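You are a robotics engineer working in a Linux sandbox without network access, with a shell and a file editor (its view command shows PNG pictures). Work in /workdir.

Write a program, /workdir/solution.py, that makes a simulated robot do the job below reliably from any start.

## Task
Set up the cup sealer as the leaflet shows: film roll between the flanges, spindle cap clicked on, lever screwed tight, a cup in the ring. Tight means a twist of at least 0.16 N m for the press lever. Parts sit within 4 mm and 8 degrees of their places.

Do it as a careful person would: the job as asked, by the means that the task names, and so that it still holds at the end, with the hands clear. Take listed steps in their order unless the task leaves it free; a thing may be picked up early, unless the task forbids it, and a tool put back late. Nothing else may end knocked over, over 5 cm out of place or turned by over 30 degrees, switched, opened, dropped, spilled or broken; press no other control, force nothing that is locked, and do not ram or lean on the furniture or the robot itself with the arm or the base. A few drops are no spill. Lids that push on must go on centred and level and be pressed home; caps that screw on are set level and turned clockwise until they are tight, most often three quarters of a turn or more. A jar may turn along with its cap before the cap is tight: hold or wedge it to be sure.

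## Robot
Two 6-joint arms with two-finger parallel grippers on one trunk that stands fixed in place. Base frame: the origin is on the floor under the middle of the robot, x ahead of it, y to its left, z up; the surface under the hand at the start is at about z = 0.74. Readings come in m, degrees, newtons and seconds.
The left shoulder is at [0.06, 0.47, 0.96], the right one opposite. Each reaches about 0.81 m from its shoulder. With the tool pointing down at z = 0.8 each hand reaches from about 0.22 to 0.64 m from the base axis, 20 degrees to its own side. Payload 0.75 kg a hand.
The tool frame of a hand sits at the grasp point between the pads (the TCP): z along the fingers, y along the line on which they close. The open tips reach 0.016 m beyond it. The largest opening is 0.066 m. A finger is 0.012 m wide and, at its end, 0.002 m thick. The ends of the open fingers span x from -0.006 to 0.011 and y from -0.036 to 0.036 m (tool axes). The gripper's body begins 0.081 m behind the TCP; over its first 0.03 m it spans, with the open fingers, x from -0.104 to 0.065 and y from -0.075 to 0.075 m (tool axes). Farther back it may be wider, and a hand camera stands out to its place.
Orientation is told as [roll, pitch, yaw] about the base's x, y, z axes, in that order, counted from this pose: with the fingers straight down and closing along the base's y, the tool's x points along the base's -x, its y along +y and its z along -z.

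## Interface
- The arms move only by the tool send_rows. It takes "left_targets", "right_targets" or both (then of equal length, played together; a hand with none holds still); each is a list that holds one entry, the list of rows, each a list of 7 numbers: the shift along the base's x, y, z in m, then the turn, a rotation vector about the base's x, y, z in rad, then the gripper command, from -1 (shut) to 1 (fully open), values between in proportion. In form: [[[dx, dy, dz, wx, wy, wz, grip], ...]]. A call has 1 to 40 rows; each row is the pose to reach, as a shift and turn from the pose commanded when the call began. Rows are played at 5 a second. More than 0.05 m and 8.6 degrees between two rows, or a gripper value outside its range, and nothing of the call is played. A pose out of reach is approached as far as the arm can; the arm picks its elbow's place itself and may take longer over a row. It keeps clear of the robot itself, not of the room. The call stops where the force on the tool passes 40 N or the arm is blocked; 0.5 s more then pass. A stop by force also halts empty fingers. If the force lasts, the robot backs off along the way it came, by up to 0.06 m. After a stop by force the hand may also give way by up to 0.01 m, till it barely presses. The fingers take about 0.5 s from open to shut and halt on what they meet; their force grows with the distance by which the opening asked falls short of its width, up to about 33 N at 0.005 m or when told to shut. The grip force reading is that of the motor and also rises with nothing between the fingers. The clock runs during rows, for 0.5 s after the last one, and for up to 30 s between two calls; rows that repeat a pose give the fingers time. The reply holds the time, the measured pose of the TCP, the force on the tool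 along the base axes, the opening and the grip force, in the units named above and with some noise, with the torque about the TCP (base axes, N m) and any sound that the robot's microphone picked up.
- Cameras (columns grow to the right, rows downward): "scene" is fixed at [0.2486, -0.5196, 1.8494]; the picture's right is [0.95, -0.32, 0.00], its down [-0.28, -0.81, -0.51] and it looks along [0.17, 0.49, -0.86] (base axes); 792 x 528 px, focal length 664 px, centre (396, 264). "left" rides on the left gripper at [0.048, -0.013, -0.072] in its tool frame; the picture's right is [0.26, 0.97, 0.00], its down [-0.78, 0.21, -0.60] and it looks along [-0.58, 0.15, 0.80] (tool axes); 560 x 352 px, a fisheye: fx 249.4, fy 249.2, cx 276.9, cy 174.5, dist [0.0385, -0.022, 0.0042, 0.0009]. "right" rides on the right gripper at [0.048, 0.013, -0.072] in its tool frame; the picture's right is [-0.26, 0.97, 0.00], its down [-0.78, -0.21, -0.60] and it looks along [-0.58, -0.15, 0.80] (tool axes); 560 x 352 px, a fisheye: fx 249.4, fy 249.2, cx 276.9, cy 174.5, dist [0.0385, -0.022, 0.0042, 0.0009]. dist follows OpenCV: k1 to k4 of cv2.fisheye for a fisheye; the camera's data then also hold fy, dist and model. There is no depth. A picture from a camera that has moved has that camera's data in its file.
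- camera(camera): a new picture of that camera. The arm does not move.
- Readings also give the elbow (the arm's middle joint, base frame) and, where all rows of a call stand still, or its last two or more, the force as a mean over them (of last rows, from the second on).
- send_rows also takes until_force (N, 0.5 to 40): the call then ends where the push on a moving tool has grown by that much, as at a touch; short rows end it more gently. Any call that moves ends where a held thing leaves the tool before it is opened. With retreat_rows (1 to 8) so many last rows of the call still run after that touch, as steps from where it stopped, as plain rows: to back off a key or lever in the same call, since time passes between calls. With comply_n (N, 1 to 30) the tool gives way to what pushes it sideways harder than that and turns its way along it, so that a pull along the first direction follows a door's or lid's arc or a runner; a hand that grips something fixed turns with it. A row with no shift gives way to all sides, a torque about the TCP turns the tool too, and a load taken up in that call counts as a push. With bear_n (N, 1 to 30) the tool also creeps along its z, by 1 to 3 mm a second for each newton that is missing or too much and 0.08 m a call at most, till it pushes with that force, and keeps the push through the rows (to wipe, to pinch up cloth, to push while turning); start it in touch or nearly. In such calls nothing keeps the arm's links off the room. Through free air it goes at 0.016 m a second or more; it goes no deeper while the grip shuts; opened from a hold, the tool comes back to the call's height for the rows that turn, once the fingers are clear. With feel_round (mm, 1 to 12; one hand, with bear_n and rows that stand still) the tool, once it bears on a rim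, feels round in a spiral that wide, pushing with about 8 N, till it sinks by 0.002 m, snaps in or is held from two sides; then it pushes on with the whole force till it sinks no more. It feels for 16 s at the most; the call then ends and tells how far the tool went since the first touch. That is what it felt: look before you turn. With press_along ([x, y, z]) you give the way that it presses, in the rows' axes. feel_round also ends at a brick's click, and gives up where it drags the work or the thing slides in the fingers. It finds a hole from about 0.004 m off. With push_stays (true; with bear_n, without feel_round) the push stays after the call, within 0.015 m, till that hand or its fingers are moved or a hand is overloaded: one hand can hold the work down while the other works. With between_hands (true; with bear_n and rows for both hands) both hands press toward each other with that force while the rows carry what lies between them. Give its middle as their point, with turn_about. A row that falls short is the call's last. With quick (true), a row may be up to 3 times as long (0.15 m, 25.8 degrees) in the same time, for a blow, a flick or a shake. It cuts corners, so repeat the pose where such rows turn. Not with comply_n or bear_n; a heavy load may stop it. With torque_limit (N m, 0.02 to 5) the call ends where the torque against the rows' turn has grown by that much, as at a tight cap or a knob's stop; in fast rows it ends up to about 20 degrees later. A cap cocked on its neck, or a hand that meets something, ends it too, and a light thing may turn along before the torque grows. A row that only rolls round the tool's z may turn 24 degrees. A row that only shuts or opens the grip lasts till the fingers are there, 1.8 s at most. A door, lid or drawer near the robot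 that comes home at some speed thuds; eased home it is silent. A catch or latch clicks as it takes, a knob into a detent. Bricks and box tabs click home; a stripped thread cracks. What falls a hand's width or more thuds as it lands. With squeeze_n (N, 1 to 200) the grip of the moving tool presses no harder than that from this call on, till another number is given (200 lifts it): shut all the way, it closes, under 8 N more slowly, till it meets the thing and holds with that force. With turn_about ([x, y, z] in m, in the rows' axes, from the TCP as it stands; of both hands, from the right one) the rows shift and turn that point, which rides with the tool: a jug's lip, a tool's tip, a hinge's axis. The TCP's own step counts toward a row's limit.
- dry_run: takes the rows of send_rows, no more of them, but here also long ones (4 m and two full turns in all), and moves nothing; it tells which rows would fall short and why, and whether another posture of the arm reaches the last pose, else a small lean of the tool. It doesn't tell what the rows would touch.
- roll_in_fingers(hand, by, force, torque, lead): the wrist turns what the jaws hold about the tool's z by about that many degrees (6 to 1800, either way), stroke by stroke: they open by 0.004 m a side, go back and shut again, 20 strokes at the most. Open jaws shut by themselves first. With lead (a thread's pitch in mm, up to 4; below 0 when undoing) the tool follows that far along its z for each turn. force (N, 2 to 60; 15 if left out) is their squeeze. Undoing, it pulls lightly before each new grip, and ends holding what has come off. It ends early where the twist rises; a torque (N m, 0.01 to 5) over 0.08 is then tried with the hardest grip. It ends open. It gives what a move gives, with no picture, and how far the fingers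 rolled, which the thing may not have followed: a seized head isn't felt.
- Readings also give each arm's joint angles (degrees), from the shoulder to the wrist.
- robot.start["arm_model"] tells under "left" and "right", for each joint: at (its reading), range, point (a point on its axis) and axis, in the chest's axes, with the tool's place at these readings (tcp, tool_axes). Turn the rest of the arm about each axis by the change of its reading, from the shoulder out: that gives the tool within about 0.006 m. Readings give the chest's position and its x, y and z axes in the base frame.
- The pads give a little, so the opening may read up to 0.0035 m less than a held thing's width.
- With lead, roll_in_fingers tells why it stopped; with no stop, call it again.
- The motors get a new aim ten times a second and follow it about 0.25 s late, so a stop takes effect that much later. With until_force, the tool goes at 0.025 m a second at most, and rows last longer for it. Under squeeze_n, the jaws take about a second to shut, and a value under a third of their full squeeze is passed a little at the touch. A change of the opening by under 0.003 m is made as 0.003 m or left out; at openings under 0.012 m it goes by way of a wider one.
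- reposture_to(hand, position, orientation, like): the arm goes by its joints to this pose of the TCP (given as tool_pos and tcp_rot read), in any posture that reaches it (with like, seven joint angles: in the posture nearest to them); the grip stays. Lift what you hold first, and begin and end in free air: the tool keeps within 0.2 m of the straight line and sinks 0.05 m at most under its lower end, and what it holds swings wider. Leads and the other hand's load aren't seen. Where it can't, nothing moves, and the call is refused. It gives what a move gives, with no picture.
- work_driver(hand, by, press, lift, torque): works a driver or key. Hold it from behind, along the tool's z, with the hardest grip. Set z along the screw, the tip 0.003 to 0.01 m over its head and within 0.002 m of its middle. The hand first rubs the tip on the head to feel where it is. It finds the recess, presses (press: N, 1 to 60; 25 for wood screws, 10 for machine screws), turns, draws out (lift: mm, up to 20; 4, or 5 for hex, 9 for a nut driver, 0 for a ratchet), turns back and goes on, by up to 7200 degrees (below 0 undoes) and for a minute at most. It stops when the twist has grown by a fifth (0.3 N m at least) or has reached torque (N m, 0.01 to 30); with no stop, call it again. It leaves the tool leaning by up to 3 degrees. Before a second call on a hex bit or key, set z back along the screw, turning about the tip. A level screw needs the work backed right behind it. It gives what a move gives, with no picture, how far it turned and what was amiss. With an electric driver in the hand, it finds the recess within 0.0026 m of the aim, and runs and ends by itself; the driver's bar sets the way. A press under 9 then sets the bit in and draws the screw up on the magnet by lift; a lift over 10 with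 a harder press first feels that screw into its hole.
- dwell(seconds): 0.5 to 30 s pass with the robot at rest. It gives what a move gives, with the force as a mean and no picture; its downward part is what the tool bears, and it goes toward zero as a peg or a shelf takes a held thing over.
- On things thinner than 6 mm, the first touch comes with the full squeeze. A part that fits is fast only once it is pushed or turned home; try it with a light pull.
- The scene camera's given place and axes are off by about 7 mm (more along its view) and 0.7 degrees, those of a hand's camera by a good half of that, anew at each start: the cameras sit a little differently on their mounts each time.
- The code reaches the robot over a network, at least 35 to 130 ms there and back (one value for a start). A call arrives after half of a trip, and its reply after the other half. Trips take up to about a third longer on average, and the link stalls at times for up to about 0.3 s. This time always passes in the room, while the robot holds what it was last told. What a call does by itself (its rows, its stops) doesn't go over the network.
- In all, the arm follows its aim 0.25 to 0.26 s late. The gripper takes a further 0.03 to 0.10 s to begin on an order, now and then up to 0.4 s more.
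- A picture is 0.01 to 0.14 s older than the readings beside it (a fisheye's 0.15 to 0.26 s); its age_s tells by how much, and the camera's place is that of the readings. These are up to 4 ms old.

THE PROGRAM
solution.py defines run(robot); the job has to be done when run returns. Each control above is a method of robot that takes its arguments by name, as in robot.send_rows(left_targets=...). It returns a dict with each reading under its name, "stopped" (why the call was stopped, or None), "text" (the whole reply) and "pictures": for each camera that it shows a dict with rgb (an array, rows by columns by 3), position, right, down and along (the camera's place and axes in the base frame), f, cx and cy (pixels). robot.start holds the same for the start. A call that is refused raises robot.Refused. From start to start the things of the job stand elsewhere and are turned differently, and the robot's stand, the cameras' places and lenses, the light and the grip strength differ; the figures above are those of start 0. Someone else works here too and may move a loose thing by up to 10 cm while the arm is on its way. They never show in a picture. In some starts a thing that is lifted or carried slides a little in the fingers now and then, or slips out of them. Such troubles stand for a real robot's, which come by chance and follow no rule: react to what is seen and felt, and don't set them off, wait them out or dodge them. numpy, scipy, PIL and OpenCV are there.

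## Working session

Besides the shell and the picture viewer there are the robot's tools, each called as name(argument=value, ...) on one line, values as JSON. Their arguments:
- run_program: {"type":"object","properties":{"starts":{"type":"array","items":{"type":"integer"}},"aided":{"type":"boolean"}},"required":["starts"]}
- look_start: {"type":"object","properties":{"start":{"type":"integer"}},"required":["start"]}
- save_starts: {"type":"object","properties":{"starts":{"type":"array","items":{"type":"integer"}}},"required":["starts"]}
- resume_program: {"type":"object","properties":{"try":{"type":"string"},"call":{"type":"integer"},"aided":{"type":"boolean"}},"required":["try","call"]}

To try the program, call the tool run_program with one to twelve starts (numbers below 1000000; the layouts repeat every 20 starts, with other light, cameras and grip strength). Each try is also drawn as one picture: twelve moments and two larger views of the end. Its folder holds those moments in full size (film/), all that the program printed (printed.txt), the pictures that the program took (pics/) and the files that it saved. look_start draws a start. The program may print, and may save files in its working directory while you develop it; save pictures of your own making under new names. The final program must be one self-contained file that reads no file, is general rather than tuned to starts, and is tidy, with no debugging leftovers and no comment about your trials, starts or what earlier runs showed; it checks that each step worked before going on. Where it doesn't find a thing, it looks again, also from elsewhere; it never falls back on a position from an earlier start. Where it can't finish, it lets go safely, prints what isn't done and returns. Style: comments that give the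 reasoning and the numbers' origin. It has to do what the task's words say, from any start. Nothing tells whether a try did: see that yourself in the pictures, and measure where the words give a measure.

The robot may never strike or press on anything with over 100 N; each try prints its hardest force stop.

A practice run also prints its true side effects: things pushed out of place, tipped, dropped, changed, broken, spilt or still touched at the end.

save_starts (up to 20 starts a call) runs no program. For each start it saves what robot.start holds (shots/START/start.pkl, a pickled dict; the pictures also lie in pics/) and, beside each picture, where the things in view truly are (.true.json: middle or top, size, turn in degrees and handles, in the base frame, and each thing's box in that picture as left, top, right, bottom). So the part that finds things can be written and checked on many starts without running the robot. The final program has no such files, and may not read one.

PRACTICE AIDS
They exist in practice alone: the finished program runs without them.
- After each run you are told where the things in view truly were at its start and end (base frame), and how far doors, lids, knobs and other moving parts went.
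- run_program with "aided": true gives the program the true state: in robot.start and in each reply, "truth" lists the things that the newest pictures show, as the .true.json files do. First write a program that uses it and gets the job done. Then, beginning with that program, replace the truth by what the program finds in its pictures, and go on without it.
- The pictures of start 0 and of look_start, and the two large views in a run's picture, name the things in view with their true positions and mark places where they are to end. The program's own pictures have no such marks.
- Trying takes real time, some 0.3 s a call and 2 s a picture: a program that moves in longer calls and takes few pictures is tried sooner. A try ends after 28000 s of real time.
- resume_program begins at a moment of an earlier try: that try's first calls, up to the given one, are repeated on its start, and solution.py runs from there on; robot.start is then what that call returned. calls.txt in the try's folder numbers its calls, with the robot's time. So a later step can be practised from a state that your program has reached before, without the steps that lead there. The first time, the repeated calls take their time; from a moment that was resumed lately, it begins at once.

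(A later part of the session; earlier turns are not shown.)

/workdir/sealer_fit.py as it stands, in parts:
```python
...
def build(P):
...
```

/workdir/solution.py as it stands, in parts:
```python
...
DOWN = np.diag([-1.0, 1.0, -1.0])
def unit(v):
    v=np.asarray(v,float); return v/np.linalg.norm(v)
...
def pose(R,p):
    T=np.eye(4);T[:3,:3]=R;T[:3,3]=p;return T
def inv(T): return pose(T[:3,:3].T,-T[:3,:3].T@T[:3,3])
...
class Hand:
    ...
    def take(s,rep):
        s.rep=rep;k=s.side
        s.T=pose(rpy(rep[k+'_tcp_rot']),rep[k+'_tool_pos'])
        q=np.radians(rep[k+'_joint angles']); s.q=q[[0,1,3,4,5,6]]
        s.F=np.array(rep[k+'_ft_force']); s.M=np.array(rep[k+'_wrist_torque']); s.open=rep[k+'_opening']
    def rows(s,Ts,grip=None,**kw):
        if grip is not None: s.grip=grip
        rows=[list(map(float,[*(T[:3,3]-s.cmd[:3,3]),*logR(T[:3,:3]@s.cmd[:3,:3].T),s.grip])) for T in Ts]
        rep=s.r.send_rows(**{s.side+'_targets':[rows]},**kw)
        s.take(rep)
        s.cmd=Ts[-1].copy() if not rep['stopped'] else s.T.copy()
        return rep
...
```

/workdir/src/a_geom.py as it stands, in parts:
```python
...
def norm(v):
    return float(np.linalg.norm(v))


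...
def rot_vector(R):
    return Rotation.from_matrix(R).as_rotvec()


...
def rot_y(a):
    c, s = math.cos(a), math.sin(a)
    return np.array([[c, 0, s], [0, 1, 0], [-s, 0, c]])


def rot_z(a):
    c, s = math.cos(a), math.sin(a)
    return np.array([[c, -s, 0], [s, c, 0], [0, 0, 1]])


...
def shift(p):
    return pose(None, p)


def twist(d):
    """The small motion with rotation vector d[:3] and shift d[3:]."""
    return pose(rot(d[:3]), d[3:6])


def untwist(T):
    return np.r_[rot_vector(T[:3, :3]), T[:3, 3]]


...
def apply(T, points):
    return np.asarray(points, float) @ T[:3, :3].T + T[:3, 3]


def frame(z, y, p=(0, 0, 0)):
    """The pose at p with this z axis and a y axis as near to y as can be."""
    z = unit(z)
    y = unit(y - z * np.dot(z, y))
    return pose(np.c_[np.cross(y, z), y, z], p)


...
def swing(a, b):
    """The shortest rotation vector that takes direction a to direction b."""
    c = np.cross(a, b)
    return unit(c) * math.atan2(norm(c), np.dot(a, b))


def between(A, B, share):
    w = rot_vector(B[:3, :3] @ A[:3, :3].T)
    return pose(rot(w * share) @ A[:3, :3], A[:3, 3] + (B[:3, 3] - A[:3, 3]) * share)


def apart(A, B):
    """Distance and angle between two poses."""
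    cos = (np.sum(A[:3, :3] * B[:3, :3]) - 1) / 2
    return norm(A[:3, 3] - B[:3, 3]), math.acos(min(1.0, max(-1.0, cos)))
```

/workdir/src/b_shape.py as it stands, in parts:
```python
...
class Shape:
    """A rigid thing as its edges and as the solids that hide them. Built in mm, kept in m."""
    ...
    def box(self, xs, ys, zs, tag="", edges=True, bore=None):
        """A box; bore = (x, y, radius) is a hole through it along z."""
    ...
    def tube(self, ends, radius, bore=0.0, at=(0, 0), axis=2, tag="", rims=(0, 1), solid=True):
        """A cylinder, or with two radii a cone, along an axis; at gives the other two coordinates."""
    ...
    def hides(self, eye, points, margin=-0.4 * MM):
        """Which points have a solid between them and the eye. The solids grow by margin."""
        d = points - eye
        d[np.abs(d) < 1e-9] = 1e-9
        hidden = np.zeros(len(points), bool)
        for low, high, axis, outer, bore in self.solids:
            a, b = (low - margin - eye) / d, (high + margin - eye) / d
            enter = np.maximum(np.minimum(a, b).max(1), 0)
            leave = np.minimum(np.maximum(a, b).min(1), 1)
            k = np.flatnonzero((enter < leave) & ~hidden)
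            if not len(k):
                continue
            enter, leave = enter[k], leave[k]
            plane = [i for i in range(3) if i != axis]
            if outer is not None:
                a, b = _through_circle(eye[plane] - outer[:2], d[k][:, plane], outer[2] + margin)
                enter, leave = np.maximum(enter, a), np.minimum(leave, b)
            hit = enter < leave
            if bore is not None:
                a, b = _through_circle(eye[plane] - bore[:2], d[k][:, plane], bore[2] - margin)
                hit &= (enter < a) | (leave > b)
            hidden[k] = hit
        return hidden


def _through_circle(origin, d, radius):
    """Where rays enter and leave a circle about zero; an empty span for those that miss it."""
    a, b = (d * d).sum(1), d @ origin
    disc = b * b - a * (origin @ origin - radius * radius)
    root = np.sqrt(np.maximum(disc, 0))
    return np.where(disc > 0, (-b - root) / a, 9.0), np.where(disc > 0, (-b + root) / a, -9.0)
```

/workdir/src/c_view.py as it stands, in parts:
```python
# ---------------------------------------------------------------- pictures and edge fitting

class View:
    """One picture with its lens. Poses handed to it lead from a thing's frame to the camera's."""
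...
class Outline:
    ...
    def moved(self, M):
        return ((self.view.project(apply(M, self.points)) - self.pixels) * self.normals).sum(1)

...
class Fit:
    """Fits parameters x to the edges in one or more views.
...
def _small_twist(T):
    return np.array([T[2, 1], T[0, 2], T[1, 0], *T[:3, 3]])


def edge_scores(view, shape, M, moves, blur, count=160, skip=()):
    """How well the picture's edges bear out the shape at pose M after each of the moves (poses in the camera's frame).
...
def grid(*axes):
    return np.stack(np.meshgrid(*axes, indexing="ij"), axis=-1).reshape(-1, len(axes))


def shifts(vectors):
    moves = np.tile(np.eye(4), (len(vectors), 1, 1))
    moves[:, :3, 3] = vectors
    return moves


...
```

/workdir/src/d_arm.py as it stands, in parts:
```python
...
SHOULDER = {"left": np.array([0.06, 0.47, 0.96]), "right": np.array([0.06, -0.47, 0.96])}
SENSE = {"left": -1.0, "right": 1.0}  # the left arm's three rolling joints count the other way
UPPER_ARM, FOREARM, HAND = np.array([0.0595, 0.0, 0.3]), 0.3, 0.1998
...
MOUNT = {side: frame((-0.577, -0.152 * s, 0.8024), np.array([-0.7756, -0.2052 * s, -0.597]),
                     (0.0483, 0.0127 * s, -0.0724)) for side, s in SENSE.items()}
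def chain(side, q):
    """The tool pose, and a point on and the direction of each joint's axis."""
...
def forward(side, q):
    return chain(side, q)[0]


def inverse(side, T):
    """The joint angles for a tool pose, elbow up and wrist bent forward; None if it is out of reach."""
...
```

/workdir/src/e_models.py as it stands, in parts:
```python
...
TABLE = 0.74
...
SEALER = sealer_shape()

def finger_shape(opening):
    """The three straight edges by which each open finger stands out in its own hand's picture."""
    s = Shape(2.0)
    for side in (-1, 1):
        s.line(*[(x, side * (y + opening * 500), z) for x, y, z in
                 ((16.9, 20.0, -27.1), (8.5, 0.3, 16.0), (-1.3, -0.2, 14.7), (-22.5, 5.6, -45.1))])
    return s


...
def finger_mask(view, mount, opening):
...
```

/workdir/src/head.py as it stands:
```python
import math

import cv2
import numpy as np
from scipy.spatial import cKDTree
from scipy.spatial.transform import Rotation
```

```bash
cd /workdir
python3 - <<'E'
import re
p='/workdir/src/b_shape.py'; s=open(p).read()
s=s.replace('''        return hidden


def _through''','''        return hidden

    def distance(self, points):
        """The distance of points from the solids; below zero inside them."""
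        nearest = np.full(len(points), 9.0)
        for low, high, axis, outer, bore in self.solids:
            out = np.maximum(low - points, points - high)
            plane = [i for i in range(3) if i != axis]
            if outer is not None:
                out[:, plane[0]] = np.linalg.norm(points[:, plane] - outer[:2], axis=1) - outer[2]
                out[:, plane[1]] = -9.0
            if bore is not None:
                out[:, plane[0]] = np.maximum(out[:, plane[0]],
                                              bore[2] - np.linalg.norm(points[:, plane] - bore[:2], axis=1))
            nearest = np.minimum(nearest, np.linalg.norm(np.maximum(out, 0), axis=1) + np.minimum(out.max(1), 0))
        return nearest

    @functools.cached_property
    def bounds(self):
        return np.min([s[0] for s in self.solids], axis=0), np.max([s[1] for s in self.solids], axis=0)

    @functools.cached_property
    def balls(self):
        """Balls (x, y, z, radius) that stand for the shape while it is carried."""
        balls = [np.c_[self.points, np.zeros(len(self.points))][::max(1, len(self.points) // 40)]]
        for centres, radii, _, _ in self.cones:
            count = int(norm(centres[1] - centres[0]) / max(radii.min(), 15 * MM))
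            if count > 1:
                balls.append(np.linspace(*np.c_[centres, radii], count + 2)[1:-1])
        return np.concatenate(balls)


def _through''')
open(p,'w').write(s)

p='/workdir/src/c_view.py'; s=open(p).read()
s=s[:s.index('def shifts(vectors)')]+'''def twists(vectors):
    moves = np.tile(np.eye(4), (len(vectors), 1, 1))
    moves[:, :3, :3] = Rotation.from_rotvec(vectors[:, :3]).as_matrix()
    moves[:, :3, 3] = vectors[:, 3:]
    return moves


def shifts(vectors):
    return twists(np.c_[np.zeros((len(vectors), 3)), vectors])


def track(view, shape, before, spread, after=np.eye(4), skip=()):
    """Fit a shape that is expected at before @ twist(spread @ z) @ after, z being a unit normal.

    Where the doubt spans more than a few pixels, likely poses are first drawn by lot and scored."""

    def place(z):
        return before @ twist(spread @ z) @ after

    size = spread.shape[1]
    starts = np.zeros((1, size))
    outline = view.outline(shape, place(starts[0]), skip)
    slopes = np.array([outline.moved(place(0.01 * e)) for e in np.eye(size)]) / 0.01
    squares, ways = np.linalg.eigh((slopes * outline.weights) @ slopes.T / (outline.weights.sum() + 1e-9))
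    pixels = np.sqrt(np.maximum(squares, 1e-9))
    if pixels.max() > 2.5:
        lots = np.random.default_rng(0)
        Z = lots.normal(size=(4000, size)) * 1.4
        for blur in (4, 2, 1):
            moves = before @ twists(Z @ spread.T) @ inv(before)
            scores = edge_scores(view, shape, place(starts[0]), moves, blur, skip=skip) - 0.002 * (Z * Z).sum(1)
            best = Z[np.argsort(-scores)[:40]]
            Z = np.repeat(best, 30, axis=0) + (lots.normal(size=(1200, size)) * np.minimum(0.5, 0.5 * blur / pixels)) @ ways.T
        for z in best:
            if len(starts) < 4 and np.linalg.norm((starts[1:] - z) @ ways * pixels, axis=1).min(initial=9) > 2:
                starts = np.r_[starts, [z]]
    fit = max((Fit([(view, shape, place)], z, (4, 3, 2, 2), skip) for z in starts),
              key=lambda f: f.share - 0.003 * f.x @ f.x)
    fit.pose = place(fit.x)
    return fit
'''
open(p,'w').write(s)

p='/workdir/src/head.py'; s=open(p).read()
s=s.replace('import math','import functools\nimport math')
open(p,'w').write(s)

p='/workdir/src/d_arm.py'; s=open(p).read()
s+='''def forward_many(side, Q):
    """Tool poses and elbows for many postures."""
    s = SENSE[side]
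    upper = Rotation.from_euler("ZY", np.c_[s * Q[:, 0], Q[:, 1]])
    fore = upper * Rotation.from_euler("Y", Q[:, 2:3])
    T = np.tile(np.eye(4), (len(Q), 1, 1))
    T[:, :3, :3] = (fore * Rotation.from_euler("ZYZ", Q[:, 3:] * (s, 1, s))).as_matrix()
    elbows = SHOULDER[side] + upper.apply(UPPER_ARM)
    T[:, :3, 3] = elbows + fore.apply((0, 0, FOREARM)) + HAND * T[:, :3, 2]
    return T, elbows


def jacobian(side, q, point):
    """The tool's turn and the shift of a point that rides on it, for each joint's turn."""
    _, points, axes = chain(side, q)
    return np.c_[axes, np.cross(axes, point - points)].T


def moments(side, q):
    """Gravity's moment about each joint in N m. Upper arm, forearm and hand of such an arm weigh about 0.8 kg each."""
    T, points, axes = chain(side, q)
    centres = np.array([0.3 * points[1] + 0.7 * points[2], 0.4 * points[2] + 0.6 * points[3], apply(T, (-0.02, 0, -0.1))])
    borne = np.array([centres[k:].sum(0) - len(centres[k:]) * p for k, p in zip((0, 0, 1, 2, 2, 2), points)])
    return (np.cross(borne, (0, 0, -0.8 * 9.81)) * axes).sum(1)


# The postures in use: inside the ranges by more than the readings err, the elbow never quite straight and
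# the wrist never straight, as there the robot's choice of joints for a pose can't be foreseen.
LOWEST = np.array([-100, -95, 24, -165, 16, -168]) * DEG
HIGHEST = np.array([100, 66, 168, 165, 120, 168]) * DEG


def slack(Q):
    """How far postures are inside those bounds."""
    return np.minimum(Q - LOWEST, HIGHEST - Q).min(-1)


'''
open(p,'w').write(s)

p='/workdir/src/e_models.py'; s=open(p).read()
s=s.replace('''def finger_shape(opening)''','''# The leaflet is an A3 sheet that leans back by 30 degrees; its frame's z runs up the sheet from the middle of its foot.
LEAFLET = Shape(8.0).box((0, 0.5), (-211, 211), (0, 298))
LEAFLET_LEAN = pose(rot_y(30 * DEG))

# The table and the robot's platform with the two arms' feet, in the base frame.
FURNITURE = (Shape().box((190, 1500), (-1500, 1500), (600, TABLE / MM), edges=False)
             .box((-250, 180), (-595, 595), (790, 838), edges=False))
for _y in (-470, 470):
    FURNITURE.tube((838, 865), 105, at=(60, _y), rims=()).tube((865, 1010), 65, at=(60, _y), rims=())


def hand_balls(side, opening):
    """Balls (x, y, z, radius) that enclose the hand. All but those of the fingers include 4 mm to spare."""
    finger = np.array([(1, 1, 13, 2.5), (6, 1, 13, 2.5), (-2, 3.5, 5, 3.5), (8, 3.5, 5, 3.5), (-5, 6, -5, 4.7),
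                       (9.5, 6, -5, 4.7), (-7.5, 9.5, -17, 7), (10.5, 9.5, -17, 7), (-10, 13.5, -33, 11),
                       (12, 13.5, -33, 11), (-12, 14.5, -50, 13), (18, 14.5, -50, 13), (-12, 14.5, -68, 13),
                       (14, 14.5, -68, 13)]) + (0, opening * 500, 0, 0)
    rail = [(x, y, -90, 18) for x in (-10, 6) for y in range(-63, 64, 21)]
    motor = [(0, -12, -117, 30), (0, 12, -117, 30), (0, 0, -150, 36), (0, 0, -200, 46)]
    cameras = [(-82, -6, -112, 29), (-82, 6, -112, 29), (-48, 0, -120, 29),
               (52, 13 * SENSE[side], -80, 18), (40, 13 * SENSE[side], -97, 18)]
    return np.r_[finger, finger * (1, -1, 1, 1), rail, motor, cameras] * MM


def finger_shape(opening)''')
open(p,'w').write(s)
E
cat > src/f_room.py <<'E'
# ---------------------------------------------------------------- keeping clear

class Trouble(Exception):
    """A step that went wrong; the message says how."""


class Room:
    """What is known to stand where, and paths that keep clear of it."""

    def __init__(self):
        self.things = {"furniture": (FURNITURE, np.eye(4))}

    def gaps(self, side, Q, balls, ignore=()):
        """For each posture, the least distance between the things and the forearm or the balls that ride on the tool."""
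        T, elbows = forward_many(side, np.atleast_2d(Q))
        wrists = T[:, :3, 3] - HAND * T[:, :3, 2]
        forearm = elbows[:, None] + (wrists - elbows)[:, None] * np.linspace(0.25, 0.85, 5)[:, None]
        centres = np.concatenate([balls[:, :3] @ T[:, :3, :3].transpose(0, 2, 1) + T[:, None, :3, 3], forearm], axis=1)
        radii = np.r_[balls[:, 3], [0.04] * 5]
        return (self.distance(centres.reshape(-1, 3), ignore).reshape(len(T), -1) - radii).min(1)

    def distance(self, points, ignore=()):
        """The distance of points from the things, as far as it is under 0.08 m."""
        nearest = np.full(len(points), 0.08)
        for name, (shape, T) in self.things.items():
            if name not in ignore:
                local = apply(inv(T), points)
                k = np.flatnonzero(np.maximum(shape.bounds[0] - local, local - shape.bounds[1]).max(1) < nearest.clip(0))
                if len(k):
                    nearest[k] = np.minimum(nearest[k], shape.distance(local[k]))
        return nearest

    def hidden(self, eye, points, ignore=()):
        hidden = np.zeros(len(points), bool)
        for name, (shape, T) in self.things.items():
            if name not in ignore:
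                hidden |= shape.hides(apply(inv(T), eye), apply(inv(T), points))
        return hidden

    def route(self, side, start, goal, balls, margin=0.025):
        """Postures from start to goal, joined by straight lines in joint space that keep the margin.

        Near an end that is itself closer to something, the path only has to draw away from it."""
        ends = np.array([start, goal])
        end_gaps, end_tools = self.gaps(side, ends, balls), forward_many(side, ends)[0][:, :3, 3]

        def free(a, b):
            Q = np.linspace(a, b, int(effort(b - a) / 0.015) + 3)
            away = np.linalg.norm(forward_many(side, Q)[0][:, None, :3, 3] - end_tools, axis=2)
            return bool(np.all(self.gaps(side, Q, balls) > np.minimum(margin, (end_gaps - 0.002 + 0.2 * away).min(1))))

        if free(start, goal):
            return ends
        lots = np.random.default_rng(1)
        vias = (start + (goal - start) * lots.choice([0, 0.25, 0.5, 0.75, 1], (400, 1))
                + lots.normal((0, -0.5, 0, 0, 0, 0), 1, (400, 6)) * lots.uniform(0.05, 0.6, (400, 1)))
        vias = vias[(slack(vias) > 0) & (self.gaps(side, vias, balls) > margin)]
        firsts, lasts = [], []
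        for via in sorted(vias, key=lambda v: effort(v - start) + effort(goal - v))[:120]:
            first, last = free(start, via), free(via, goal)
            if first and last:
                return np.array([start, via, goal])
            firsts += [via] * first
            lasts += [via] * last
        for a in firsts[:12]:
            for b in lasts[:12]:
                if free(a, b):
                    return np.array([start, a, b, goal])
        raise Trouble("no free path for the %s arm" % side)


def effort(change):
    """Roughly how far, in m, the hand travels for a change of posture."""
    return np.linalg.norm(change * (0.6, 0.6, 0.45, 0.2, 0.25, 0.15), axis=-1)


E
cat > src/g_calibration.py <<'E'
# ---------------------------------------------------------------- where the hands truly are

class Calibration:
    """A Kalman filter for the sealer's place and for each arm's errors, fed by every hand picture of the sealer.

    The readings of an arm are off by a constant angle at each joint and by a bend that grows with gravity's
    moment. A small offset of the hand takes up what the fit of the camera to the fingers leaves over."""

    ARM_DOUBT = np.r_[np.array([0.6, 0.6, 0.6, 2.2, 2.2, 2.2]) * DEG,  # joint offsets
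                      np.array([0.01, 0.06, 0.1, 0.4, 0.4, 0.4]) * DEG,  # bend per N m
                      [0.4 * DEG] * 3, [1 * MM] * 3]  # the hand's offset
    LEFT_OVER = np.array([0.15 * DEG] * 3 + [0.7 * MM] * 3)  # what this model misses in a single picture
    PLACE = {"left": slice(3, 21), "right": slice(21, 39)}

    def __init__(self, x, y, yaw):
        self.x = np.r_[x, y, yaw, np.zeros(36)]
        self.P = np.diag(np.r_[10 * MM, 10 * MM, 1.5 * DEG, self.ARM_DOUBT, self.ARM_DOUBT] ** 2)

    def sealer(self, x=None):
        x = self.x if x is None else x
        return pose(rot_z(x[2]), (x[0], x[1], TABLE))

    def errors(self, side, q, x=None):
        """True joint angles less read ones."""
        own = (self.x if x is None else x)[self.PLACE[side]]
        return own[:6] + own[6:12] * moments(side, q)

    def hand(self, side, x=None):
        return twist((self.x if x is None else x)[self.PLACE[side]][12:])

    def tool(self, side, q, x=None):
        return forward(side, q + self.errors(side, q, x)) @ self.hand(side, x)

    def _expect(self, side, q, mount, x):
        """The sealer's pose in the camera's frame, and its derivatives by the state."""
        def seen(x):
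            return inv(self.tool(side, q, x) @ mount) @ self.sealer(x)

        M = seen(x)
        J, back = np.zeros((6, len(x))), inv(M)
        for i in [0, 1, 2, *range(len(x))[self.PLACE[side]]]:
            J[:, i] = _small_twist(seen(x + 1e-6 * np.eye(len(x))[i]) @ back) / 1e-6
        return M, J

    def learn(self, side, q, mount, view):
        """Fit the sealer in a picture and learn from it. Returns the fit, or None if too little of it was found."""
        M, J = self._expect(side, q, mount, self.x)
        C = J @ self.P @ J.T + np.diag(self.LEFT_OVER ** 2)
        spread = np.linalg.cholesky(C)
        fit = track(view, SEALER, np.eye(4), spread, M)
        if fit.support < 40 or fit.share < 0.4 or norm(fit.x) > 7:
            return None
        # The picture's own evidence, with the prior taken out again, as information about a twist of the fitted pose.
        whiten = np.linalg.inv(spread)
        information, pull = whiten.T @ (fit.information - np.eye(6)) @ whiten, whiten.T @ fit.x
        soften = np.linalg.inv(np.eye(6) + information * self.LEFT_OVER ** 2)
        information, pull = soften @ information, soften @ pull
        x, prior = self.x, np.linalg.inv(self.P)
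        for _ in range(3):
            M, J = self._expect(side, q, mount, x)
            total = prior + J.T @ information @ J
            x = x + np.linalg.solve(total, J.T @ (information @ untwist(fit.pose @ inv(M)) + pull) - prior @ (x - self.x))
        self.x, self.P = x, np.linalg.inv(total)
        return fit


def fit_mount(side, view, opening):
    """The camera's pose in the frame of the open fingers; the task gives its doubt as 4 mm and 0.4 degrees."""
    spread = np.diag([0.4 * DEG] * 3 + [3 * MM, 3 * MM, 4.5 * MM])
    fit = track(view, finger_shape(opening), np.eye(4), spread, inv(MOUNT[side]))
    return inv(fit.pose), fit.share


E
cat > src/h_hand.py <<'E'
# ---------------------------------------------------------------- moving a hand

OPEN = 0.066


class Friction:
    """How far each joint's command must lead for the joint to move: a sag, plus a dead band in the way it goes.

    Per joint, a Kalman filter learns (sag, sag per N m of gravity, dead band) from where each move ends."""

    def __init__(self):
        self.x = np.array([[0, -0.6, 0, 0, 0, 0], [0, -0.06, -0.1, -0.1, -0.1, 0],
                           [0.16, 0.8, 0.44, 0.15, 0.29, 0.24]]).T * DEG
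        doubt = np.array([[0.1, 0.3, 0.2, 0.15, 0.15, 0.15], [0.001, 0.04, 0.05, 0.2, 0.2, 0.2],
                          [0.05, 0.15, 0.1, 0.06, 0.08, 0.08]]).T * DEG
        self.P = doubt[:, :, None] ** 2 * np.eye(3)

    def lead(self, moment, way):
        return self.x[:, 0] + self.x[:, 1] * moment + self.x[:, 2] * way

    def doubt(self, angles):
        self.P[:, 0, 0] += np.square(angles)

    def learn(self, moment, way, lead):
        miss = lead - self.lead(moment, way)
        for j in np.flatnonzero(np.abs(way) > 0.99):
            h = np.array([1, moment[j], way[j]])
            # Friction differs by about 0.1 degrees from move to move; a miss far beyond that is more likely a touch.
            total = h @ self.P[j] @ h + (0.1 * DEG) ** 2
            total *= max(1.0, abs(miss[j]) / (3 * math.sqrt(total)))
            gain = self.P[j] @ h / total
            self.x[j] += gain * miss[j]
            self.P[j] -= np.outer(gain, gain) * total


class Hand:
    """One arm. Poses are the true ones of the fingers; postures are true joint angles unless named as read."""

    def __init__(self, robot, side, room, calibration):
        self.robot, self.side, self.room, self.calibration = robot, side, room, calibration
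        self.friction = Friction()
        self.mount = MOUNT[side]
        self.grip = OPEN  # the opening asked for
        self.held = None  # the part in the fingers
        self.command = None  # the pose last commanded, to which rows are relative
        self.note(robot.start)

    # -- readings

    def note(self, reply):
        side = self.side
        self.reply = reply
        self.opening = reply[side + "_opening"]
        self.force = np.array(reply[side + "_ft_force"], float)
        turn = Rotation.from_euler("xyz", reply[side + "_tcp_rot"], degrees=True).as_matrix() @ DOWN
        self.read = np.radians(reply[side + "_joint angles"])[[0, 1, 3, 4, 5, 6]]
        self._sharpen(pose(turn, reply[side + "_tool_pos"]), 0.05 * DEG, 0.035 * DEG)

    def _sharpen(self, T, turn_doubt, joint_doubt):
        """Joint angles come rounded to 0.1 degrees, or 1 mm at the hand; a read pose gives them more finely."""
        F = forward(self.side, self.read)
        weights = 1 / np.array([turn_doubt] * 3 + [0.1 * MM] * 3)
        J = jacobian(self.side, self.read, F[:3, 3]) * weights[:, None]
        miss = np.r_[rot_vector(T[:3, :3] @ F[:3, :3].T), T[:3, 3] - F[:3, 3]] * weights
        self.read = self.read + np.linalg.solve(J.T @ J + np.eye(6) / joint_doubt ** 2, J.T @ miss)

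    @property
    def q(self):
        return self.read + self.calibration.errors(self.side, self.read)

    @property
    def tool(self):
        return self.calibration.tool(self.side, self.read)

    def posture(self, T):
        return inverse(self.side, T @ inv(self.calibration.hand(self.side)))

    def balls(self, opening=None):
        balls = hand_balls(self.side, self.opening if opening is None else opening)
        if self.held is None:
            return balls
        own = self.held.shape.balls
        return np.r_[balls, np.c_[apply(self.held.in_hand, own[:, :3]), own[:, 3]]]

    def look(self):
        """A picture with its true pose; view.sealer is the sealer's pose as this very picture has it."""
        view = View(self.robot.camera(camera=self.side)["pictures"][self.side])
        self._sharpen(view.given @ inv(MOUNT[self.side]), 0.02 * DEG, 0.1 * DEG)
        return self.study(view)

    def study(self, view):
        view.usable &= ~finger_mask(view, self.mount, self.opening)

        def settle_view():
            view.pose = self.tool @ self.mount
            view.blockers = [(shape, inv(view.pose) @ T) for shape, T in self.room.things.values()]
            if self.held is not None:
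                view.blockers.append((self.held.shape, inv(self.mount) @ self.held.in_hand))

        settle_view()
        view.fit = self.calibration.learn(self.side, self.read, self.mount, view)
        self.room.things["sealer"] = (SEALER, self.calibration.sealer())
        settle_view()
        view.sealer = self.calibration.sealer() if view.fit is None else view.pose @ view.fit.pose
        return view

    # -- motion

    def reposture(self, q):
        """Go by the robot's own joint move, which also makes the commanded pose known."""
        T = forward(self.side, q)
        angles = Rotation.from_matrix(T[:3, :3] @ DOWN).as_euler("xyz", degrees=True)
        self.note(self.robot.reposture_to(hand=self.side, position=T[:3, 3].tolist(), orientation=angles.tolist(),
                                          like=np.insert(np.degrees(q), 2, 0).tolist()))
        self.command = T

    def send(self, commands, **options):
        """Play commanded postures as rows, with more rows put in where a step is near the limit of 0.05 m or 8.6 degrees."""
        poses, last = [], self.command
        for T in forward_many(self.side, np.array(commands))[0]:
            distance, angle = apart(last, T)
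            count = int(max(distance / 0.047, angle / (8 * DEG))) + 1
            poses += [between(last, T, (k + 1) / count) for k in range(count)]
            last = T
        for first in range(0, len(poses), 40):
            batch = poses[first:first + 40]
            rows = [[*(T[:3, 3] - self.command[:3, 3]).tolist(), *rot_vector(T[:3, :3] @ self.command[:3, :3].T).tolist(),
                     min(1.0, self.grip / OPEN * 2 - 1)] for T in batch]
            self.note(self.robot.send_rows(**{self.side + "_targets": [rows]}, **options))
            self.command = batch[-1]
            if self.reply["stopped"]:
                return self.reply["stopped"]
        return None

    def follow(self, path, touching=False, **options):
        """Follow postures, one a row, leading each joint by its friction; at the end the lead is taken back."""
        errors = np.array([self.calibration.errors(self.side, q) for q in path])
        path = np.array(path) - errors
        # Under 0.01 degrees a row, a joint's creep inside its dead band keeps up with less than the full lead.
        ways = np.clip(np.diff(np.r_[[self.read], path], axis=0) / (0.01 * DEG), -1, 1)
        commands = [q + self.friction.lead(moments(self.side, q), way) for q, way in zip(path, ways)]
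        moment = moments(self.side, path[-1])
        self.friction.doubt(0.02 * DEG + 0.15 * DEG * min(1.0, effort(path[-1] - self.read) / 0.3))
        stopped = self.send(commands + [commands[-1]] * 2 + [path[-1] + self.friction.lead(moment, 0)], **options)
        if stopped:
            raise Trouble("the %s arm was stopped: %s" % (self.side, stopped))
        if not touching:
            self.friction.learn(moment, ways[-1], commands[-1] - self.read)

    def travel(self, goal, speed=0.16):
        """Go to a posture by a path that keeps clear of everything known."""
        corners = self.room.route(self.side, self.q, goal, self.balls())
        self.follow([a + (b - a) * share for a, b in zip(corners, corners[1:])
                     for share in eased(max(effort(b - a), 0.35 * np.abs(b - a).max()) / speed)])

    def line(self, T, speed=0.06, start=None, touching=False, **options):
        """Go to a pose in a straight line, from where the hand is or from start."""
        start = self.tool if start is None else start
        distance, angle = apart(start, T)
        path = [self.posture(between(start, T, share)) for share in eased(max(distance, 0.15 * angle) / speed)]
        if any(q is None or slack(q) < -6 * DEG for q in path):
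            raise Trouble("a straight move of the %s hand leaves its reach" % self.side)
        self.follow(path, touching, **options)

    def settle(self, T, point=(0, 0, 0), tolerance=1.0 * MM, along=None, tries=6):
        """Bring a point of the tool frame to where pose T has it, by the readings; errors along a given axis count little.

        A joint lands about 0.1 degrees off its aim, so the last millimetre is left to as few joints as will do."""
        goal = apply(T, point)
        weights = np.eye(6) * ([0.03] * 3 + [1] * 3)  # a degree weighs like half a millimetre
        if along is not None:
            weights[3:, 3:] -= 0.8 * np.outer(along, along)
        for attempt in range(tries + 1):
            tool, q = self.tool, self.q
            miss = weights @ np.r_[rot_vector(T[:3, :3] @ tool[:3, :3].T), goal - apply(tool, point)]
            if norm(miss) < tolerance or attempt == tries:
                break
            J = weights @ jacobian(self.side, q, apply(tool, point))
            options = []
            for use in grid(*[(False, True)] * 6)[1:]:
                step = np.zeros(6)
                step[use] = np.linalg.solve(J[:, use].T @ J[:, use] + 1e-5 * np.eye(use.sum()), J[:, use].T @ miss)
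                options.append((norm(miss - J @ step) ** 2 + np.square(J[:, use] * 0.09 * DEG).sum(), step))
            step = min(options, key=lambda option: option[0])[1]
            self.follow([q + step * share for share in eased(effort(step) / 0.03)])
        return norm(miss)

    def set_grip(self, opening, rows=3, **options):
        """Move the fingers only, with the arm's command in the middle of its dead bands, so that it pushes nowhere."""
        self.grip = opening
        self.send([self.read + self.friction.lead(moments(self.side, self.read), 0)] * rows, **options)


def eased(seconds):
    """The shares of a move, one for each row of 0.2 s, starting and ending gently."""
    count = max(1, math.ceil(seconds / 0.2))
    speeds = np.minimum(np.minimum(np.arange(count + min(count - 1, 2)), np.arange(count + min(count - 1, 2))[::-1]) + 1, 3)
    return np.cumsum(speeds) / speeds.sum()


def viewpoints(hand, target, ways, distances, pixel_way=(0, -0.15, 1)):
    """Postures from which the hand's camera sees a point, unhindered, above the fingertips; the nearest first."""
    found = []
    centring = pose(rot(swing(unit(pixel_way), EZ))) @ inv(hand.mount)
    for rank, way in enumerate(ways):
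        for distance in distances:
            eye = target - unit(way) * distance
            if hand.room.things["sealer"][0].hides(*[apply(inv(hand.calibration.sealer()), p) for p in (eye, [target])])[0]:
                continue
            for roll in np.arange(0, 360, 15) * DEG:
                q = hand.posture(frame(way, np.array([0.3, 1, 0.1]), eye) @ pose(rot_z(roll)) @ centring)
                if q is not None and slack(q) > 3 * DEG:
                    found.append((effort(q - hand.q) + 0.15 * rank + 0.1 * abs(q[3]), q))
    Q = np.array([q for _, q in sorted(found, key=lambda item: item[0])]).reshape(-1, 6)
    return Q[hand.room.gaps(hand.side, Q, hand.balls()) > 0.025] if len(Q) else Q


E
cat > src/i_scene.py <<'E'
# ---------------------------------------------------------------- finding the sealer

def on_table(x, y, yaw):
    return pose(rot_z(yaw), (x, y, TABLE))


def scan_scene(view, shape, rest, middle, spans, step, blur):
    """The place on the table (x, y, yaw) within these spans at which the scene picture bears out a large shape best."""
    back = inv(view.pose)
    places = grid(np.arange(-spans[0], spans[0], step), np.arange(-spans[1], spans[1], step), [0])
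    moves, found = shifts(places @ back[:3, :3].T), []
    for yaw in np.arange(-spans[2], spans[2], 2.5 * DEG):
        scores = edge_scores(view, shape, back @ on_table(*middle, yaw) @ rest, moves, blur)
        found.append((scores.max(), *(places[scores.argmax(), :2] + middle), yaw))
    return np.array(max(found)[1:])


def find_sealer(view):
    """The sealer's place from the scene picture, and the share of its edges that was found. Corrects view.pose.

    It has to stand where both arms reach it, facing the robot."""
    place = scan_scene(view, SEALER, np.eye(4), (0.47, 0.05), (0.12, 0.18, 25 * DEG), 0.006, 2)
    doubt = np.array([0.01, 0.01, 0.05] + [0.4 * DEG] * 3 + [0.005, 0.005, 0.01])
    fit = Fit([(view, SEALER, lambda z: inv(view.given @ twist((z * doubt)[3:])) @ on_table(*(place + (z * doubt)[:3])))],
              np.zeros(9), (5, 3, 2, 2))
    view.pose = view.given @ twist((fit.x * doubt)[3:])
    return place + (fit.x * doubt)[:3], fit.share


def find_leaflet(view):
    return on_table(*scan_scene(view, LEAFLET, LEAFLET_LEAN, (0.7, -0.28), (0.15, 0.24, 30 * DEG), 0.008, 3)) @ LEAFLET_LEAN


E
cat > build.sh <<'E'
#!/bin/bash
# build.sh [extra files]: solution.py = modules + extras
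cd /workdir; cat src/head.py src/[a-z]_*.py "$@" > solution.py; python3 -m py_compile solution.py
E
chmod +x build.sh
cat > t.py <<'E'
from dev import *
for s in range(20):
    d=pickle.load(open(f'shots/{s}/start.pkl','rb')); t0=time.time()
    V=View(d['pictures']['scene']); place,share=find_sealer(V); room=Room(); cal=Calibration(*place)
    room.things['sealer']=(SEALER,cal.sealer()); room.things['leaflet']=(LEAFLET,find_leaflet(V)); t1=time.time()
    class R: start=d
    out=''
    for side in SENSE:
        h=Hand(R,side,room,cal); v=View(d['pictures'][side]); h.mount,sh=fit_mount(side,v,h.opening)
        m=untwist(inv(MOUNT[side])@h.mount); v=h.study(View(d['pictures'][side])); f=v.fit
        out+=' | %.2f %s %s '%(sh,(m[:3]/DEG).round(1),(m[3:]/MM).round(1))+('none' if f is None else '%.2f %3d %.1f'%(f.share,f.support,norm(f.x)))
    print(s,place.round(3),cal.x[:3].round(3),out,'%.1f %.1f'%(t1-t0,time.time()-t1))
E
python3 t.py
```

```text
0 [ 0.432  0.106 -0.002] [ 0.436  0.102 -0.003]  | 0.82 [ 0.2 -0.   0.1] [-2.9 -2.5 -6.2] 0.75 547 1.0 | 0.85 [ 0.2 -0.   0.1] [0.5 0.8 3.3] 0.73 367 2.0 1.0 0.9
1 [0.462 0.095 0.016] [0.442 0.057 0.02 ]  | 0.82 [ 0.1 -0.1 -0.4] [-3.3  3.2 -0.5] 0.71 513 4.5 | 0.81 [-0.1 -0.2 -0. ] [ 0.8  1.2 -6.2] 0.70 343 1.8 0.9 0.9
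2 [0.486 0.001 0.   ] [ 0.489 -0.003 -0.011]  | 0.84 [ 0.1  0.1 -0.1] [1.2 2.3 1.9] 0.74 540 1.2 | 0.85 [-0.3 -0.1 -0.1] [-0.7  4.7 -0.1] 0.74 381 1.8 0.9 0.8
3 [ 0.473  0.083 -0.008] [0.494 0.106 0.009]  | 0.83 [-0.1  0.2 -0.1] [-0.4 -2.  -2. ] 0.74 543 3.4 | 0.81 [-0.  -0.1 -0.1] [-1.9  0.4  1. ] 0.73 286 3.3 0.9 0.9
4 [0.472 0.051 0.007] [0.485 0.056 0.019]  | 0.83 [0.3 0.3 0.2] [ 0.1 -4.6  0.4] 0.70 496 1.9 | 0.82 [-0.3 -0.1  0.1] [-0.4  0.4  2.7] 0.75 441 3.5 0.9 0.8
5 [ 0.497  0.039 -0.011] [ 0.489  0.051 -0.01 ]  | 0.83 [-0.2  0.3  0.1] [ 5.6  2.2 -6.1] 0.75 546 2.0 | 0.79 [-0.1  0.   0.1] [ 1.1 -2.9  8.4] 0.73 455 1.2 0.9 0.8
6 [0.488 0.094 0.005] [0.484 0.102 0.015]  | 0.86 [-0.1  0.2 -0.2] [ 1.8 -4.7 -4. ] 0.71 589 0.9 | 0.84 [0.2 0.1 0.2] [2.1 0.  3. ] 0.73 311 1.5 0.9 0.8
7 [0.482 0.047 0.011] [0.488 0.054 0.014]  | 0.83 [-0.2  0.1 -0.4] [2.1 1.7 0.2] 0.71 525 2.5 | 0.85 [-0.1 -0.   0.2] [-2.1 -1.4  0.6] 0.72 377 2.9 0.9 0.9
8 [ 0.48   0.005 -0.004] [ 0.489 -0.     0.007]  | 0.84 [0.  0.1 0.1] [ 0.5  0.4 10.5] 0.71 524 2.4 | 0.81 [-0.  -0.  -0.1] [-1.1  1.2  4.5] 0.69 385 2.8 0.9 0.9
9 [ 0.469  0.108 -0.002] [0.478 0.099 0.005]  | 0.85 [-0.1  0.2  0. ] [-0.6 -4.9 -0.3] 0.71 580 2.5 | 0.83 [-0.2 -0.   0.3] [-0.1  2.6 -2.2] 0.71 341 2.8 0.9 0.9
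10 [0.476 0.104 0.016] [0.486 0.102 0.009]  | 0.86 [ 0.2  0.  -0.5] [ 1.7 -2.1 -0.1] 0.72 599 1.1 | 0.85 [-0.1 -0.2 -0.3] [-2.2  3.  -3.8] 0.78 313 1.5 0.9 0.9
11 [0.481 0.105 0.   ] [ 0.492  0.104 -0.012]  | 0.84 [ 0.   0.1 -0.3] [1.6 2.7 0.5] 0.76 594 2.3 | 0.83 [-0.1  0.1 -0. ] [-1.2 -1.  -9.7] 0.69 347 3.5 0.9 0.9
12 [ 0.496  0.098 -0.005] [ 0.488  0.098 -0.01 ]  | 0.84 [-0.   0.1 -0.5] [ 3.3  2.3 -1.8] 0.72 490 2.6 | 0.84 [-0.1  0.   0.1] [ 1.1 -0.  -6.8] 0.76 348 1.9 0.9 0.9
13 [0.501 0.092 0.002] [ 0.488  0.103 -0.013]  | 0.83 [ 0.   0.3 -0.4] [0.  4.9 3.6] 0.78 581 3.6 | 0.84 [ 0.  -0.1  0.1] [-1.4 -1.1 -0.8] 0.74 362 2.4 0.9 0.9
14 [0.478 0.111 0.001] [0.494 0.107 0.015]  | 0.85 [ 0.1  0.3 -0. ] [ 0.9 -1.8  3.4] 0.70 616 3.4 | 0.84 [-0.   0.1  0.1] [ 1.2 -3.9 -4.4] 0.73 390 2.1 0.9 1.0
15 [ 0.491  0.093 -0.002] [0.49  0.107 0.011]  | 0.84 [-0.2  0.1 -0.2] [0.7 0.6 4.4] 0.72 529 1.3 | 0.82 [-0.2 -0.   0.4] [ 0.9 -1.8  4.2] 0.69 445 2.7 0.9 0.8
16 [0.473 0.109 0.009] [0.485 0.105 0.02 ]  | 0.86 [ 0.2  0.1 -0.1] [-0.5 -0.5 -2.6] 0.68 580 3.4 | 0.83 [-0.2  0.  -0.5] [-1.4 -0.9  6.4] 0.72 432 3.9 0.9 0.8
17 [ 0.484  0.092 -0.005] [0.481 0.108 0.002]  | 0.82 [-0.1  0.   0.1] [ 0.5  0.7 -4.1] 0.74 510 2.6 | 0.82 [0.1 0.1 0.1] [ 0.9 -1.7  8. ] 0.71 380 3.9 0.9 0.8
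18 [ 0.485  0.046 -0.012] [ 0.481  0.05  -0.015]  | 0.83 [-0.   0.2 -0.1] [2.4 4.5 1.3] 0.72 511 1.8 | 0.82 [-0.1  0.   0.4] [-1.4  1.9 -3.8] 0.68 405 2.5 0.9 0.9
19 [0.484 0.117 0.008] [0.487 0.103 0.007]  | 0.86 [0.  0.2 0.2] [ 3.1 -1.2  3.1] 0.74 583 2.0 | 0.83 [ 0.1 -0.1  0. ] [-1.1  0.1  4. ] 0.77 288 1.5 0.9 0.8
```

```bash
cd /workdir && sed -i 's/np.r_\[10 \* MM, 10 \* MM, 1.5 \* DEG, self.ARM_DOUBT/np.r_[20 * MM, 20 * MM, 1.5 * DEG, self.ARM_DOUBT/' src/g_calibration.py && cat > src/exp5.py <<'E'
import pickle, time
CLOSE = True
def run(robot):
    log=[]; truth={}
    def note(rep):
        for t in rep.get('truth') or []:
            truth[(t['name'],tuple(t['centre']))]=t
    note(robot.start)
    V=View(robot.start['pictures']['scene']); place,share=find_sealer(V); room=Room(); cal=Calibration(*place)
    room.things['sealer']=(SEALER,cal.sealer()); room.things['leaflet']=(LEAFLET,find_leaflet(V))
    hands=[Hand(robot,s,room,cal) for s in ('right','left')]
    for h in hands:
        v=View(robot.start['pictures'][h.side]); h.mount,sh=fit_mount(h.side,v,h.opening); h.study(v)
    park={s:inverse(s,pose(DOWN,(0.28,SHOULDER[s][1],1.15))) for s in SENSE}
    for h in hands: h.reposture(park[h.side])
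    def shot(h,tag):
        rep=robot.camera(camera=h.side); note(rep); v=View(rep['pictures'][h.side])
        h._sharpen(v.given @ inv(MOUNT[h.side]), 0.02 * DEG, 0.1 * DEG); before=h.tool
        h.study(v); f=v.fit
        d=untwist(inv(before@h.mount)@cal.sealer()@inv(f.pose)) if f else np.zeros(6)
        print(tag,h.side,(h.q/DEG).round(0),'none' if f is None else '%.2f %3d %.1f'%(f.share,f.support,norm(f.x)),(d[:3]/DEG).round(2),(d[3:]/MM).round(1))
        log.append(dict(tag=tag,side=h.side,pic=rep['pictures'][h.side],pose=v.pose,sealer=v.sealer,read=h.read.copy(),opening=h.opening,mount=h.mount))
    def go(h,Q,tag):
        for q in Q[:3]:
            try:
                h.travel(q); print('   miss',((h.q-q)/DEG).round(2)); shot(h,tag); return
            except Trouble as e: print(e)
        print('no view',tag)
    room.things['clutter']=(Shape().box((200,900),(-700,800),(740,850),edges=False),np.eye(4))
    room.things['clutter2']=(Shape().box((400,620),(400,600),(740,950),edges=False),np.eye(4))
    clutter={k:room.things[k] for k in('clutter','clutter2')}
    _study=Hand.study
    def study(self,view):
        saved={k:room.things.pop(k) for k in list(room.things) if k.startswith('clutter')}
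        out=_study(self,view); room.things.update(saved); return out
    Hand.study=study
    for h in hands:
        s=-SENSE[h.side]; S=cal.sealer(); used=[]
        for tg,way,dist in (((-.03,0,.18),(.5,-s*.6,-.6),.33),((.05,0,.24),(.2,-s*.5,-.8),.25),((-.06,0,.15),(.3,-s*.9,-.3),.3)):
            Q=viewpoints(h,apply(S,tg),[way],[dist])
            if used and len(Q): Q=Q[np.argsort([-min(norm(q-u) for u in used) for q in Q])]
            go(h,Q,'cal'); used.append(h.q)
        y0=S[1,3]
        for x,y in (((.35,-.2),(.52,-.24),(.42,-.42)) if h.side=='right' else ((.34,.22),(.52,.24),(.68,.22),(.55,.44),(.35,.42))):
            go(h,viewpoints(h,np.array([x,y0+y,TABLE]),[(0,0,-1),(.25,0,-1),(.5,0,-1)],[.33]),'survey')
        if CLOSE:
            del room.things['clutter'],room.things['clutter2']
            for i,t in enumerate(truth.values()):
                r=max(t['size'])*500; room.things['clutter%d'%(i+5)]=(Shape().tube((740,t['foot_top_z'][1]*1000),r if t['foot_top_z'][1]<.9 else 40),shift((*t['centre'][:2],0)))
            for t in list(truth.values()):
                if (t['centre'][1]>y0)!=(h.side=='left') or 'rest' in t['name'] or 'leaf' in t['name']: continue
                c=np.array(t['centre']); out=unit((c-SHOULDER[h.side])*(1,1,0)); sd=np.cross(EZ,out)
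                for way in (out*.3-EZ,out*1.2+sd*.8-EZ,out*.8-sd*1.2-EZ):
                    go(h,viewpoints(h,c,[way,way-EZ],[.17,.2] if max(t['size'])>.05 else [.15]),t['name'])
            for k in list(room.things):
                if k.startswith('clutter'): del room.things[k]
            h.line(shift((0,0,.08))@h.tool)
        h.travel(park[h.side]); room.things.update(clutter)
        print('friction',(h.friction.x/DEG).T.round(2))
    sc=robot.camera(camera='scene'); note(sc)
    print(cal.x[:3],(cal.x[3:9]/DEG).round(2),(cal.x[9:15]/DEG).round(2),(cal.x[21:27]/DEG).round(2),(cal.x[27:33]/DEG).round(2))
    pickle.dump(dict(log=log,truth=list(truth.values()),cal=cal.x,P=cal.P,scene=sc['pictures']['scene'],leaflet=room.things['leaflet'][1]),open('log.pkl','wb'))
E
./build.sh src/exp5.py
```

```text
(no output)
```

run_program(starts=[8], aided=true)

```text
start 8: the program ran to its end; ended at 260 s after 95 calls; force stops 0; side effects: none; picture: runs/007_start8/film.png
truly, at the start (base frame, m): orange flange middle [0.525, -0.235, 0.788], turned 105.0 degrees; orange flange middle [0.547, -0.314, 0.788], turned 105.0 degrees; film roll middle [0.377, -0.178, 0.776], turned 155.0 degrees; steel roller middle [0.674, 0.198, 0.766], turned 104.0 degrees; blue winder middle [0.568, 0.255, 0.766], turned 95.0 degrees; drip pan middle [0.365, 0.356, 0.756], turned -47.0 degrees; cup ring middle [0.337, 0.186, 0.75], turned -92.0 degrees; plastic cup middle [0.466, 0.208, 0.792], turned -93.0 degrees; spindle cap middle [0.56, -0.443, 0.768], turned -71.0 degrees; press lever middle [0.576, 0.487, 0.753], turned -44.0 degrees; roll rest middle [0.377, -0.177, 0.746], turned -111.0 degrees
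truly, at the end (base frame, m): orange flange middle [0.547, -0.314, 0.788], turned 105.0 degrees; film roll middle [0.377, -0.178, 0.776], turned 155.0 degrees; steel roller middle [0.674, 0.198, 0.766], turned 104.0 degrees; blue winder middle [0.568, 0.255, 0.766], turned 95.0 degrees; drip pan middle [0.365, 0.356, 0.756], turned -47.0 degrees; cup ring middle [0.337, 0.186, 0.75], turned -92.0 degrees; plastic cup middle [0.466, 0.208, 0.792], turned -93.0 degrees; spindle cap middle [0.56, -0.443, 0.768], turned -71.0 degrees; press lever middle [0.576, 0.487, 0.753], turned -44.0 degrees
  0.02] [-0.1  0.1 -0.1]
no view blue winder
   miss [-0.14 -0.65  0.38  0.14  0.14  0.07]
blue winder left [ 11.  51.  51.  19.  90. -50.] 0.61  93 1.1 [-0.04  0.02  0.19] [-0.2  0.1 -0.1]
   miss [-0.06 -0.15  0.01 -0.01 -0.03 -0.22]
drip pan left [ 20.  12. 119.   1.  60. -14.] none [0. 0. 0.] [0. 0. 0.]
   miss [ 0.07 -0.2  -0.1   0.04  0.02  0.31]
drip pan left [ 33.   4. 134. -15.  42.  32.] none [0. 0. 0.] [0. 0. 0.]
   miss [-0.06 -0.06  0.23  0.02 -0.18 -0.08]
drip pan left [  9.   3. 135.  10.  36. -97.] 0.67 162 1.1 [0.12 0.04 0.06] [ 0.3 -0.3  0.3]
   miss [ 0.16  0.1   0.08 -0.06  0.25  0.17]
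cup ring left [ 28.  11. 122.  42.  51.  22.] 0.75 204 2.2 [ 0.05 -0.27 -0.1 ] [-0.   0.5  1.2]
   miss [-0.21  0.02 -0.19 -0.1  -0.13 -0.  ]
cup ring left [ 48.   9. 129.   6.  28.  36.] 0.73 147 1.2 [ 0.15  0.02 -0.01] [-0.5 -0.4 -0. ]
   miss [ 0.07  0.06  0.1   0.07 -0.08  0.06]
cup ring left [  37.   11.  125.    8.   31. -104.] 0.60 113 1.2 [ 0.06 -0.14 -0.01] [-0.3 -0.1  0.5]
   miss [ 0.02  0.18 -0.29  0.05  0.39  0.24]
plastic cup left [ 47.  11. 115. -51.  41. -81.] 0.77 144 0.7 [ 0.05  0.06 -0.05] [ 0.1 -0.4 -0.2]
   miss [ 0.   -0.1   0.14  0.24 -0.09 -0.2 ]
plastic cup left [ 56.  18. 112. -42.  54.  46.] 0.72 196 1.2 [0.09 0.02 0.02] [-0.2 -0.7 -0.1]
   miss [ 0.16  0.    0.05 -0.19 -0.08  0.07]
plastic cup left [ 23.  19.  96.   7.  58. -90.] 0.68 432 1.3 [-0.09  0.05  0.08] [ 0.2 -0.7 -0. ]
   miss [-0.13 -0.1  -0.06  0.09  0.2  -0.26]
press lever left [ 11.  29.  90. -34.  61. -61.] none [0. 0. 0.] [0. 0. 0.]
   miss [-0.07 -0.1   0.18 -0.05 -0.28  0.02]
press lever left [ 14.  33.  86. -27.  70.   4.] none [0. 0. 0.] [0. 0. 0.]
   miss [ 0.22  0.06  0.14 -0.32 -0.05  0.46]
press lever left [ -9.  33.  86.   8.  57. -83.] none [0. 0. 0.] [0. 0. 0.]
   miss [-0.21  0.39 -0.28  0.24  0.21 -0.41]
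lever block left [ 10.  29.  90.   4.  73. -10.] none [0. 0. 0.] [0. 0. 0.]
   miss [ 0.02 -0.19  0.11  0.04 -0.09 -0.26]
lever block left [ 23.  20. 107. -16.  54.  22.] none [0. 0. 0.] [0. 0. 0.]
   miss [-0.08 -0.08  0.12  0.03  0.06 -0.29]
lever block left [  3.  20. 107.   9.  50. -87.] 0.56 195 1.4 [-0.02  0.18  0.1 ] [0.4 0.1 0.1]
friction [[-0.09  0.06  0.02  0.09 -0.02  0.02]
 [ 0.   -0.14 -0.09 -0.33 -0.15 -0.05]
 [ 0.16  1.01  0.43  0.16  0.27  0.15]]
[ 0.48869202 -0.00436777 -0.00795444] [-0.82 -0.21  0.01  3.77 -1.97 -0.24] [-0.    0.02  0.01  0.07  0.19 -0.02] [-0.74 -0.74  0.75  0.9  -0.98  0.34] [ 0.    0.04  0.02 -0.02 -0.07 -0.06]
```

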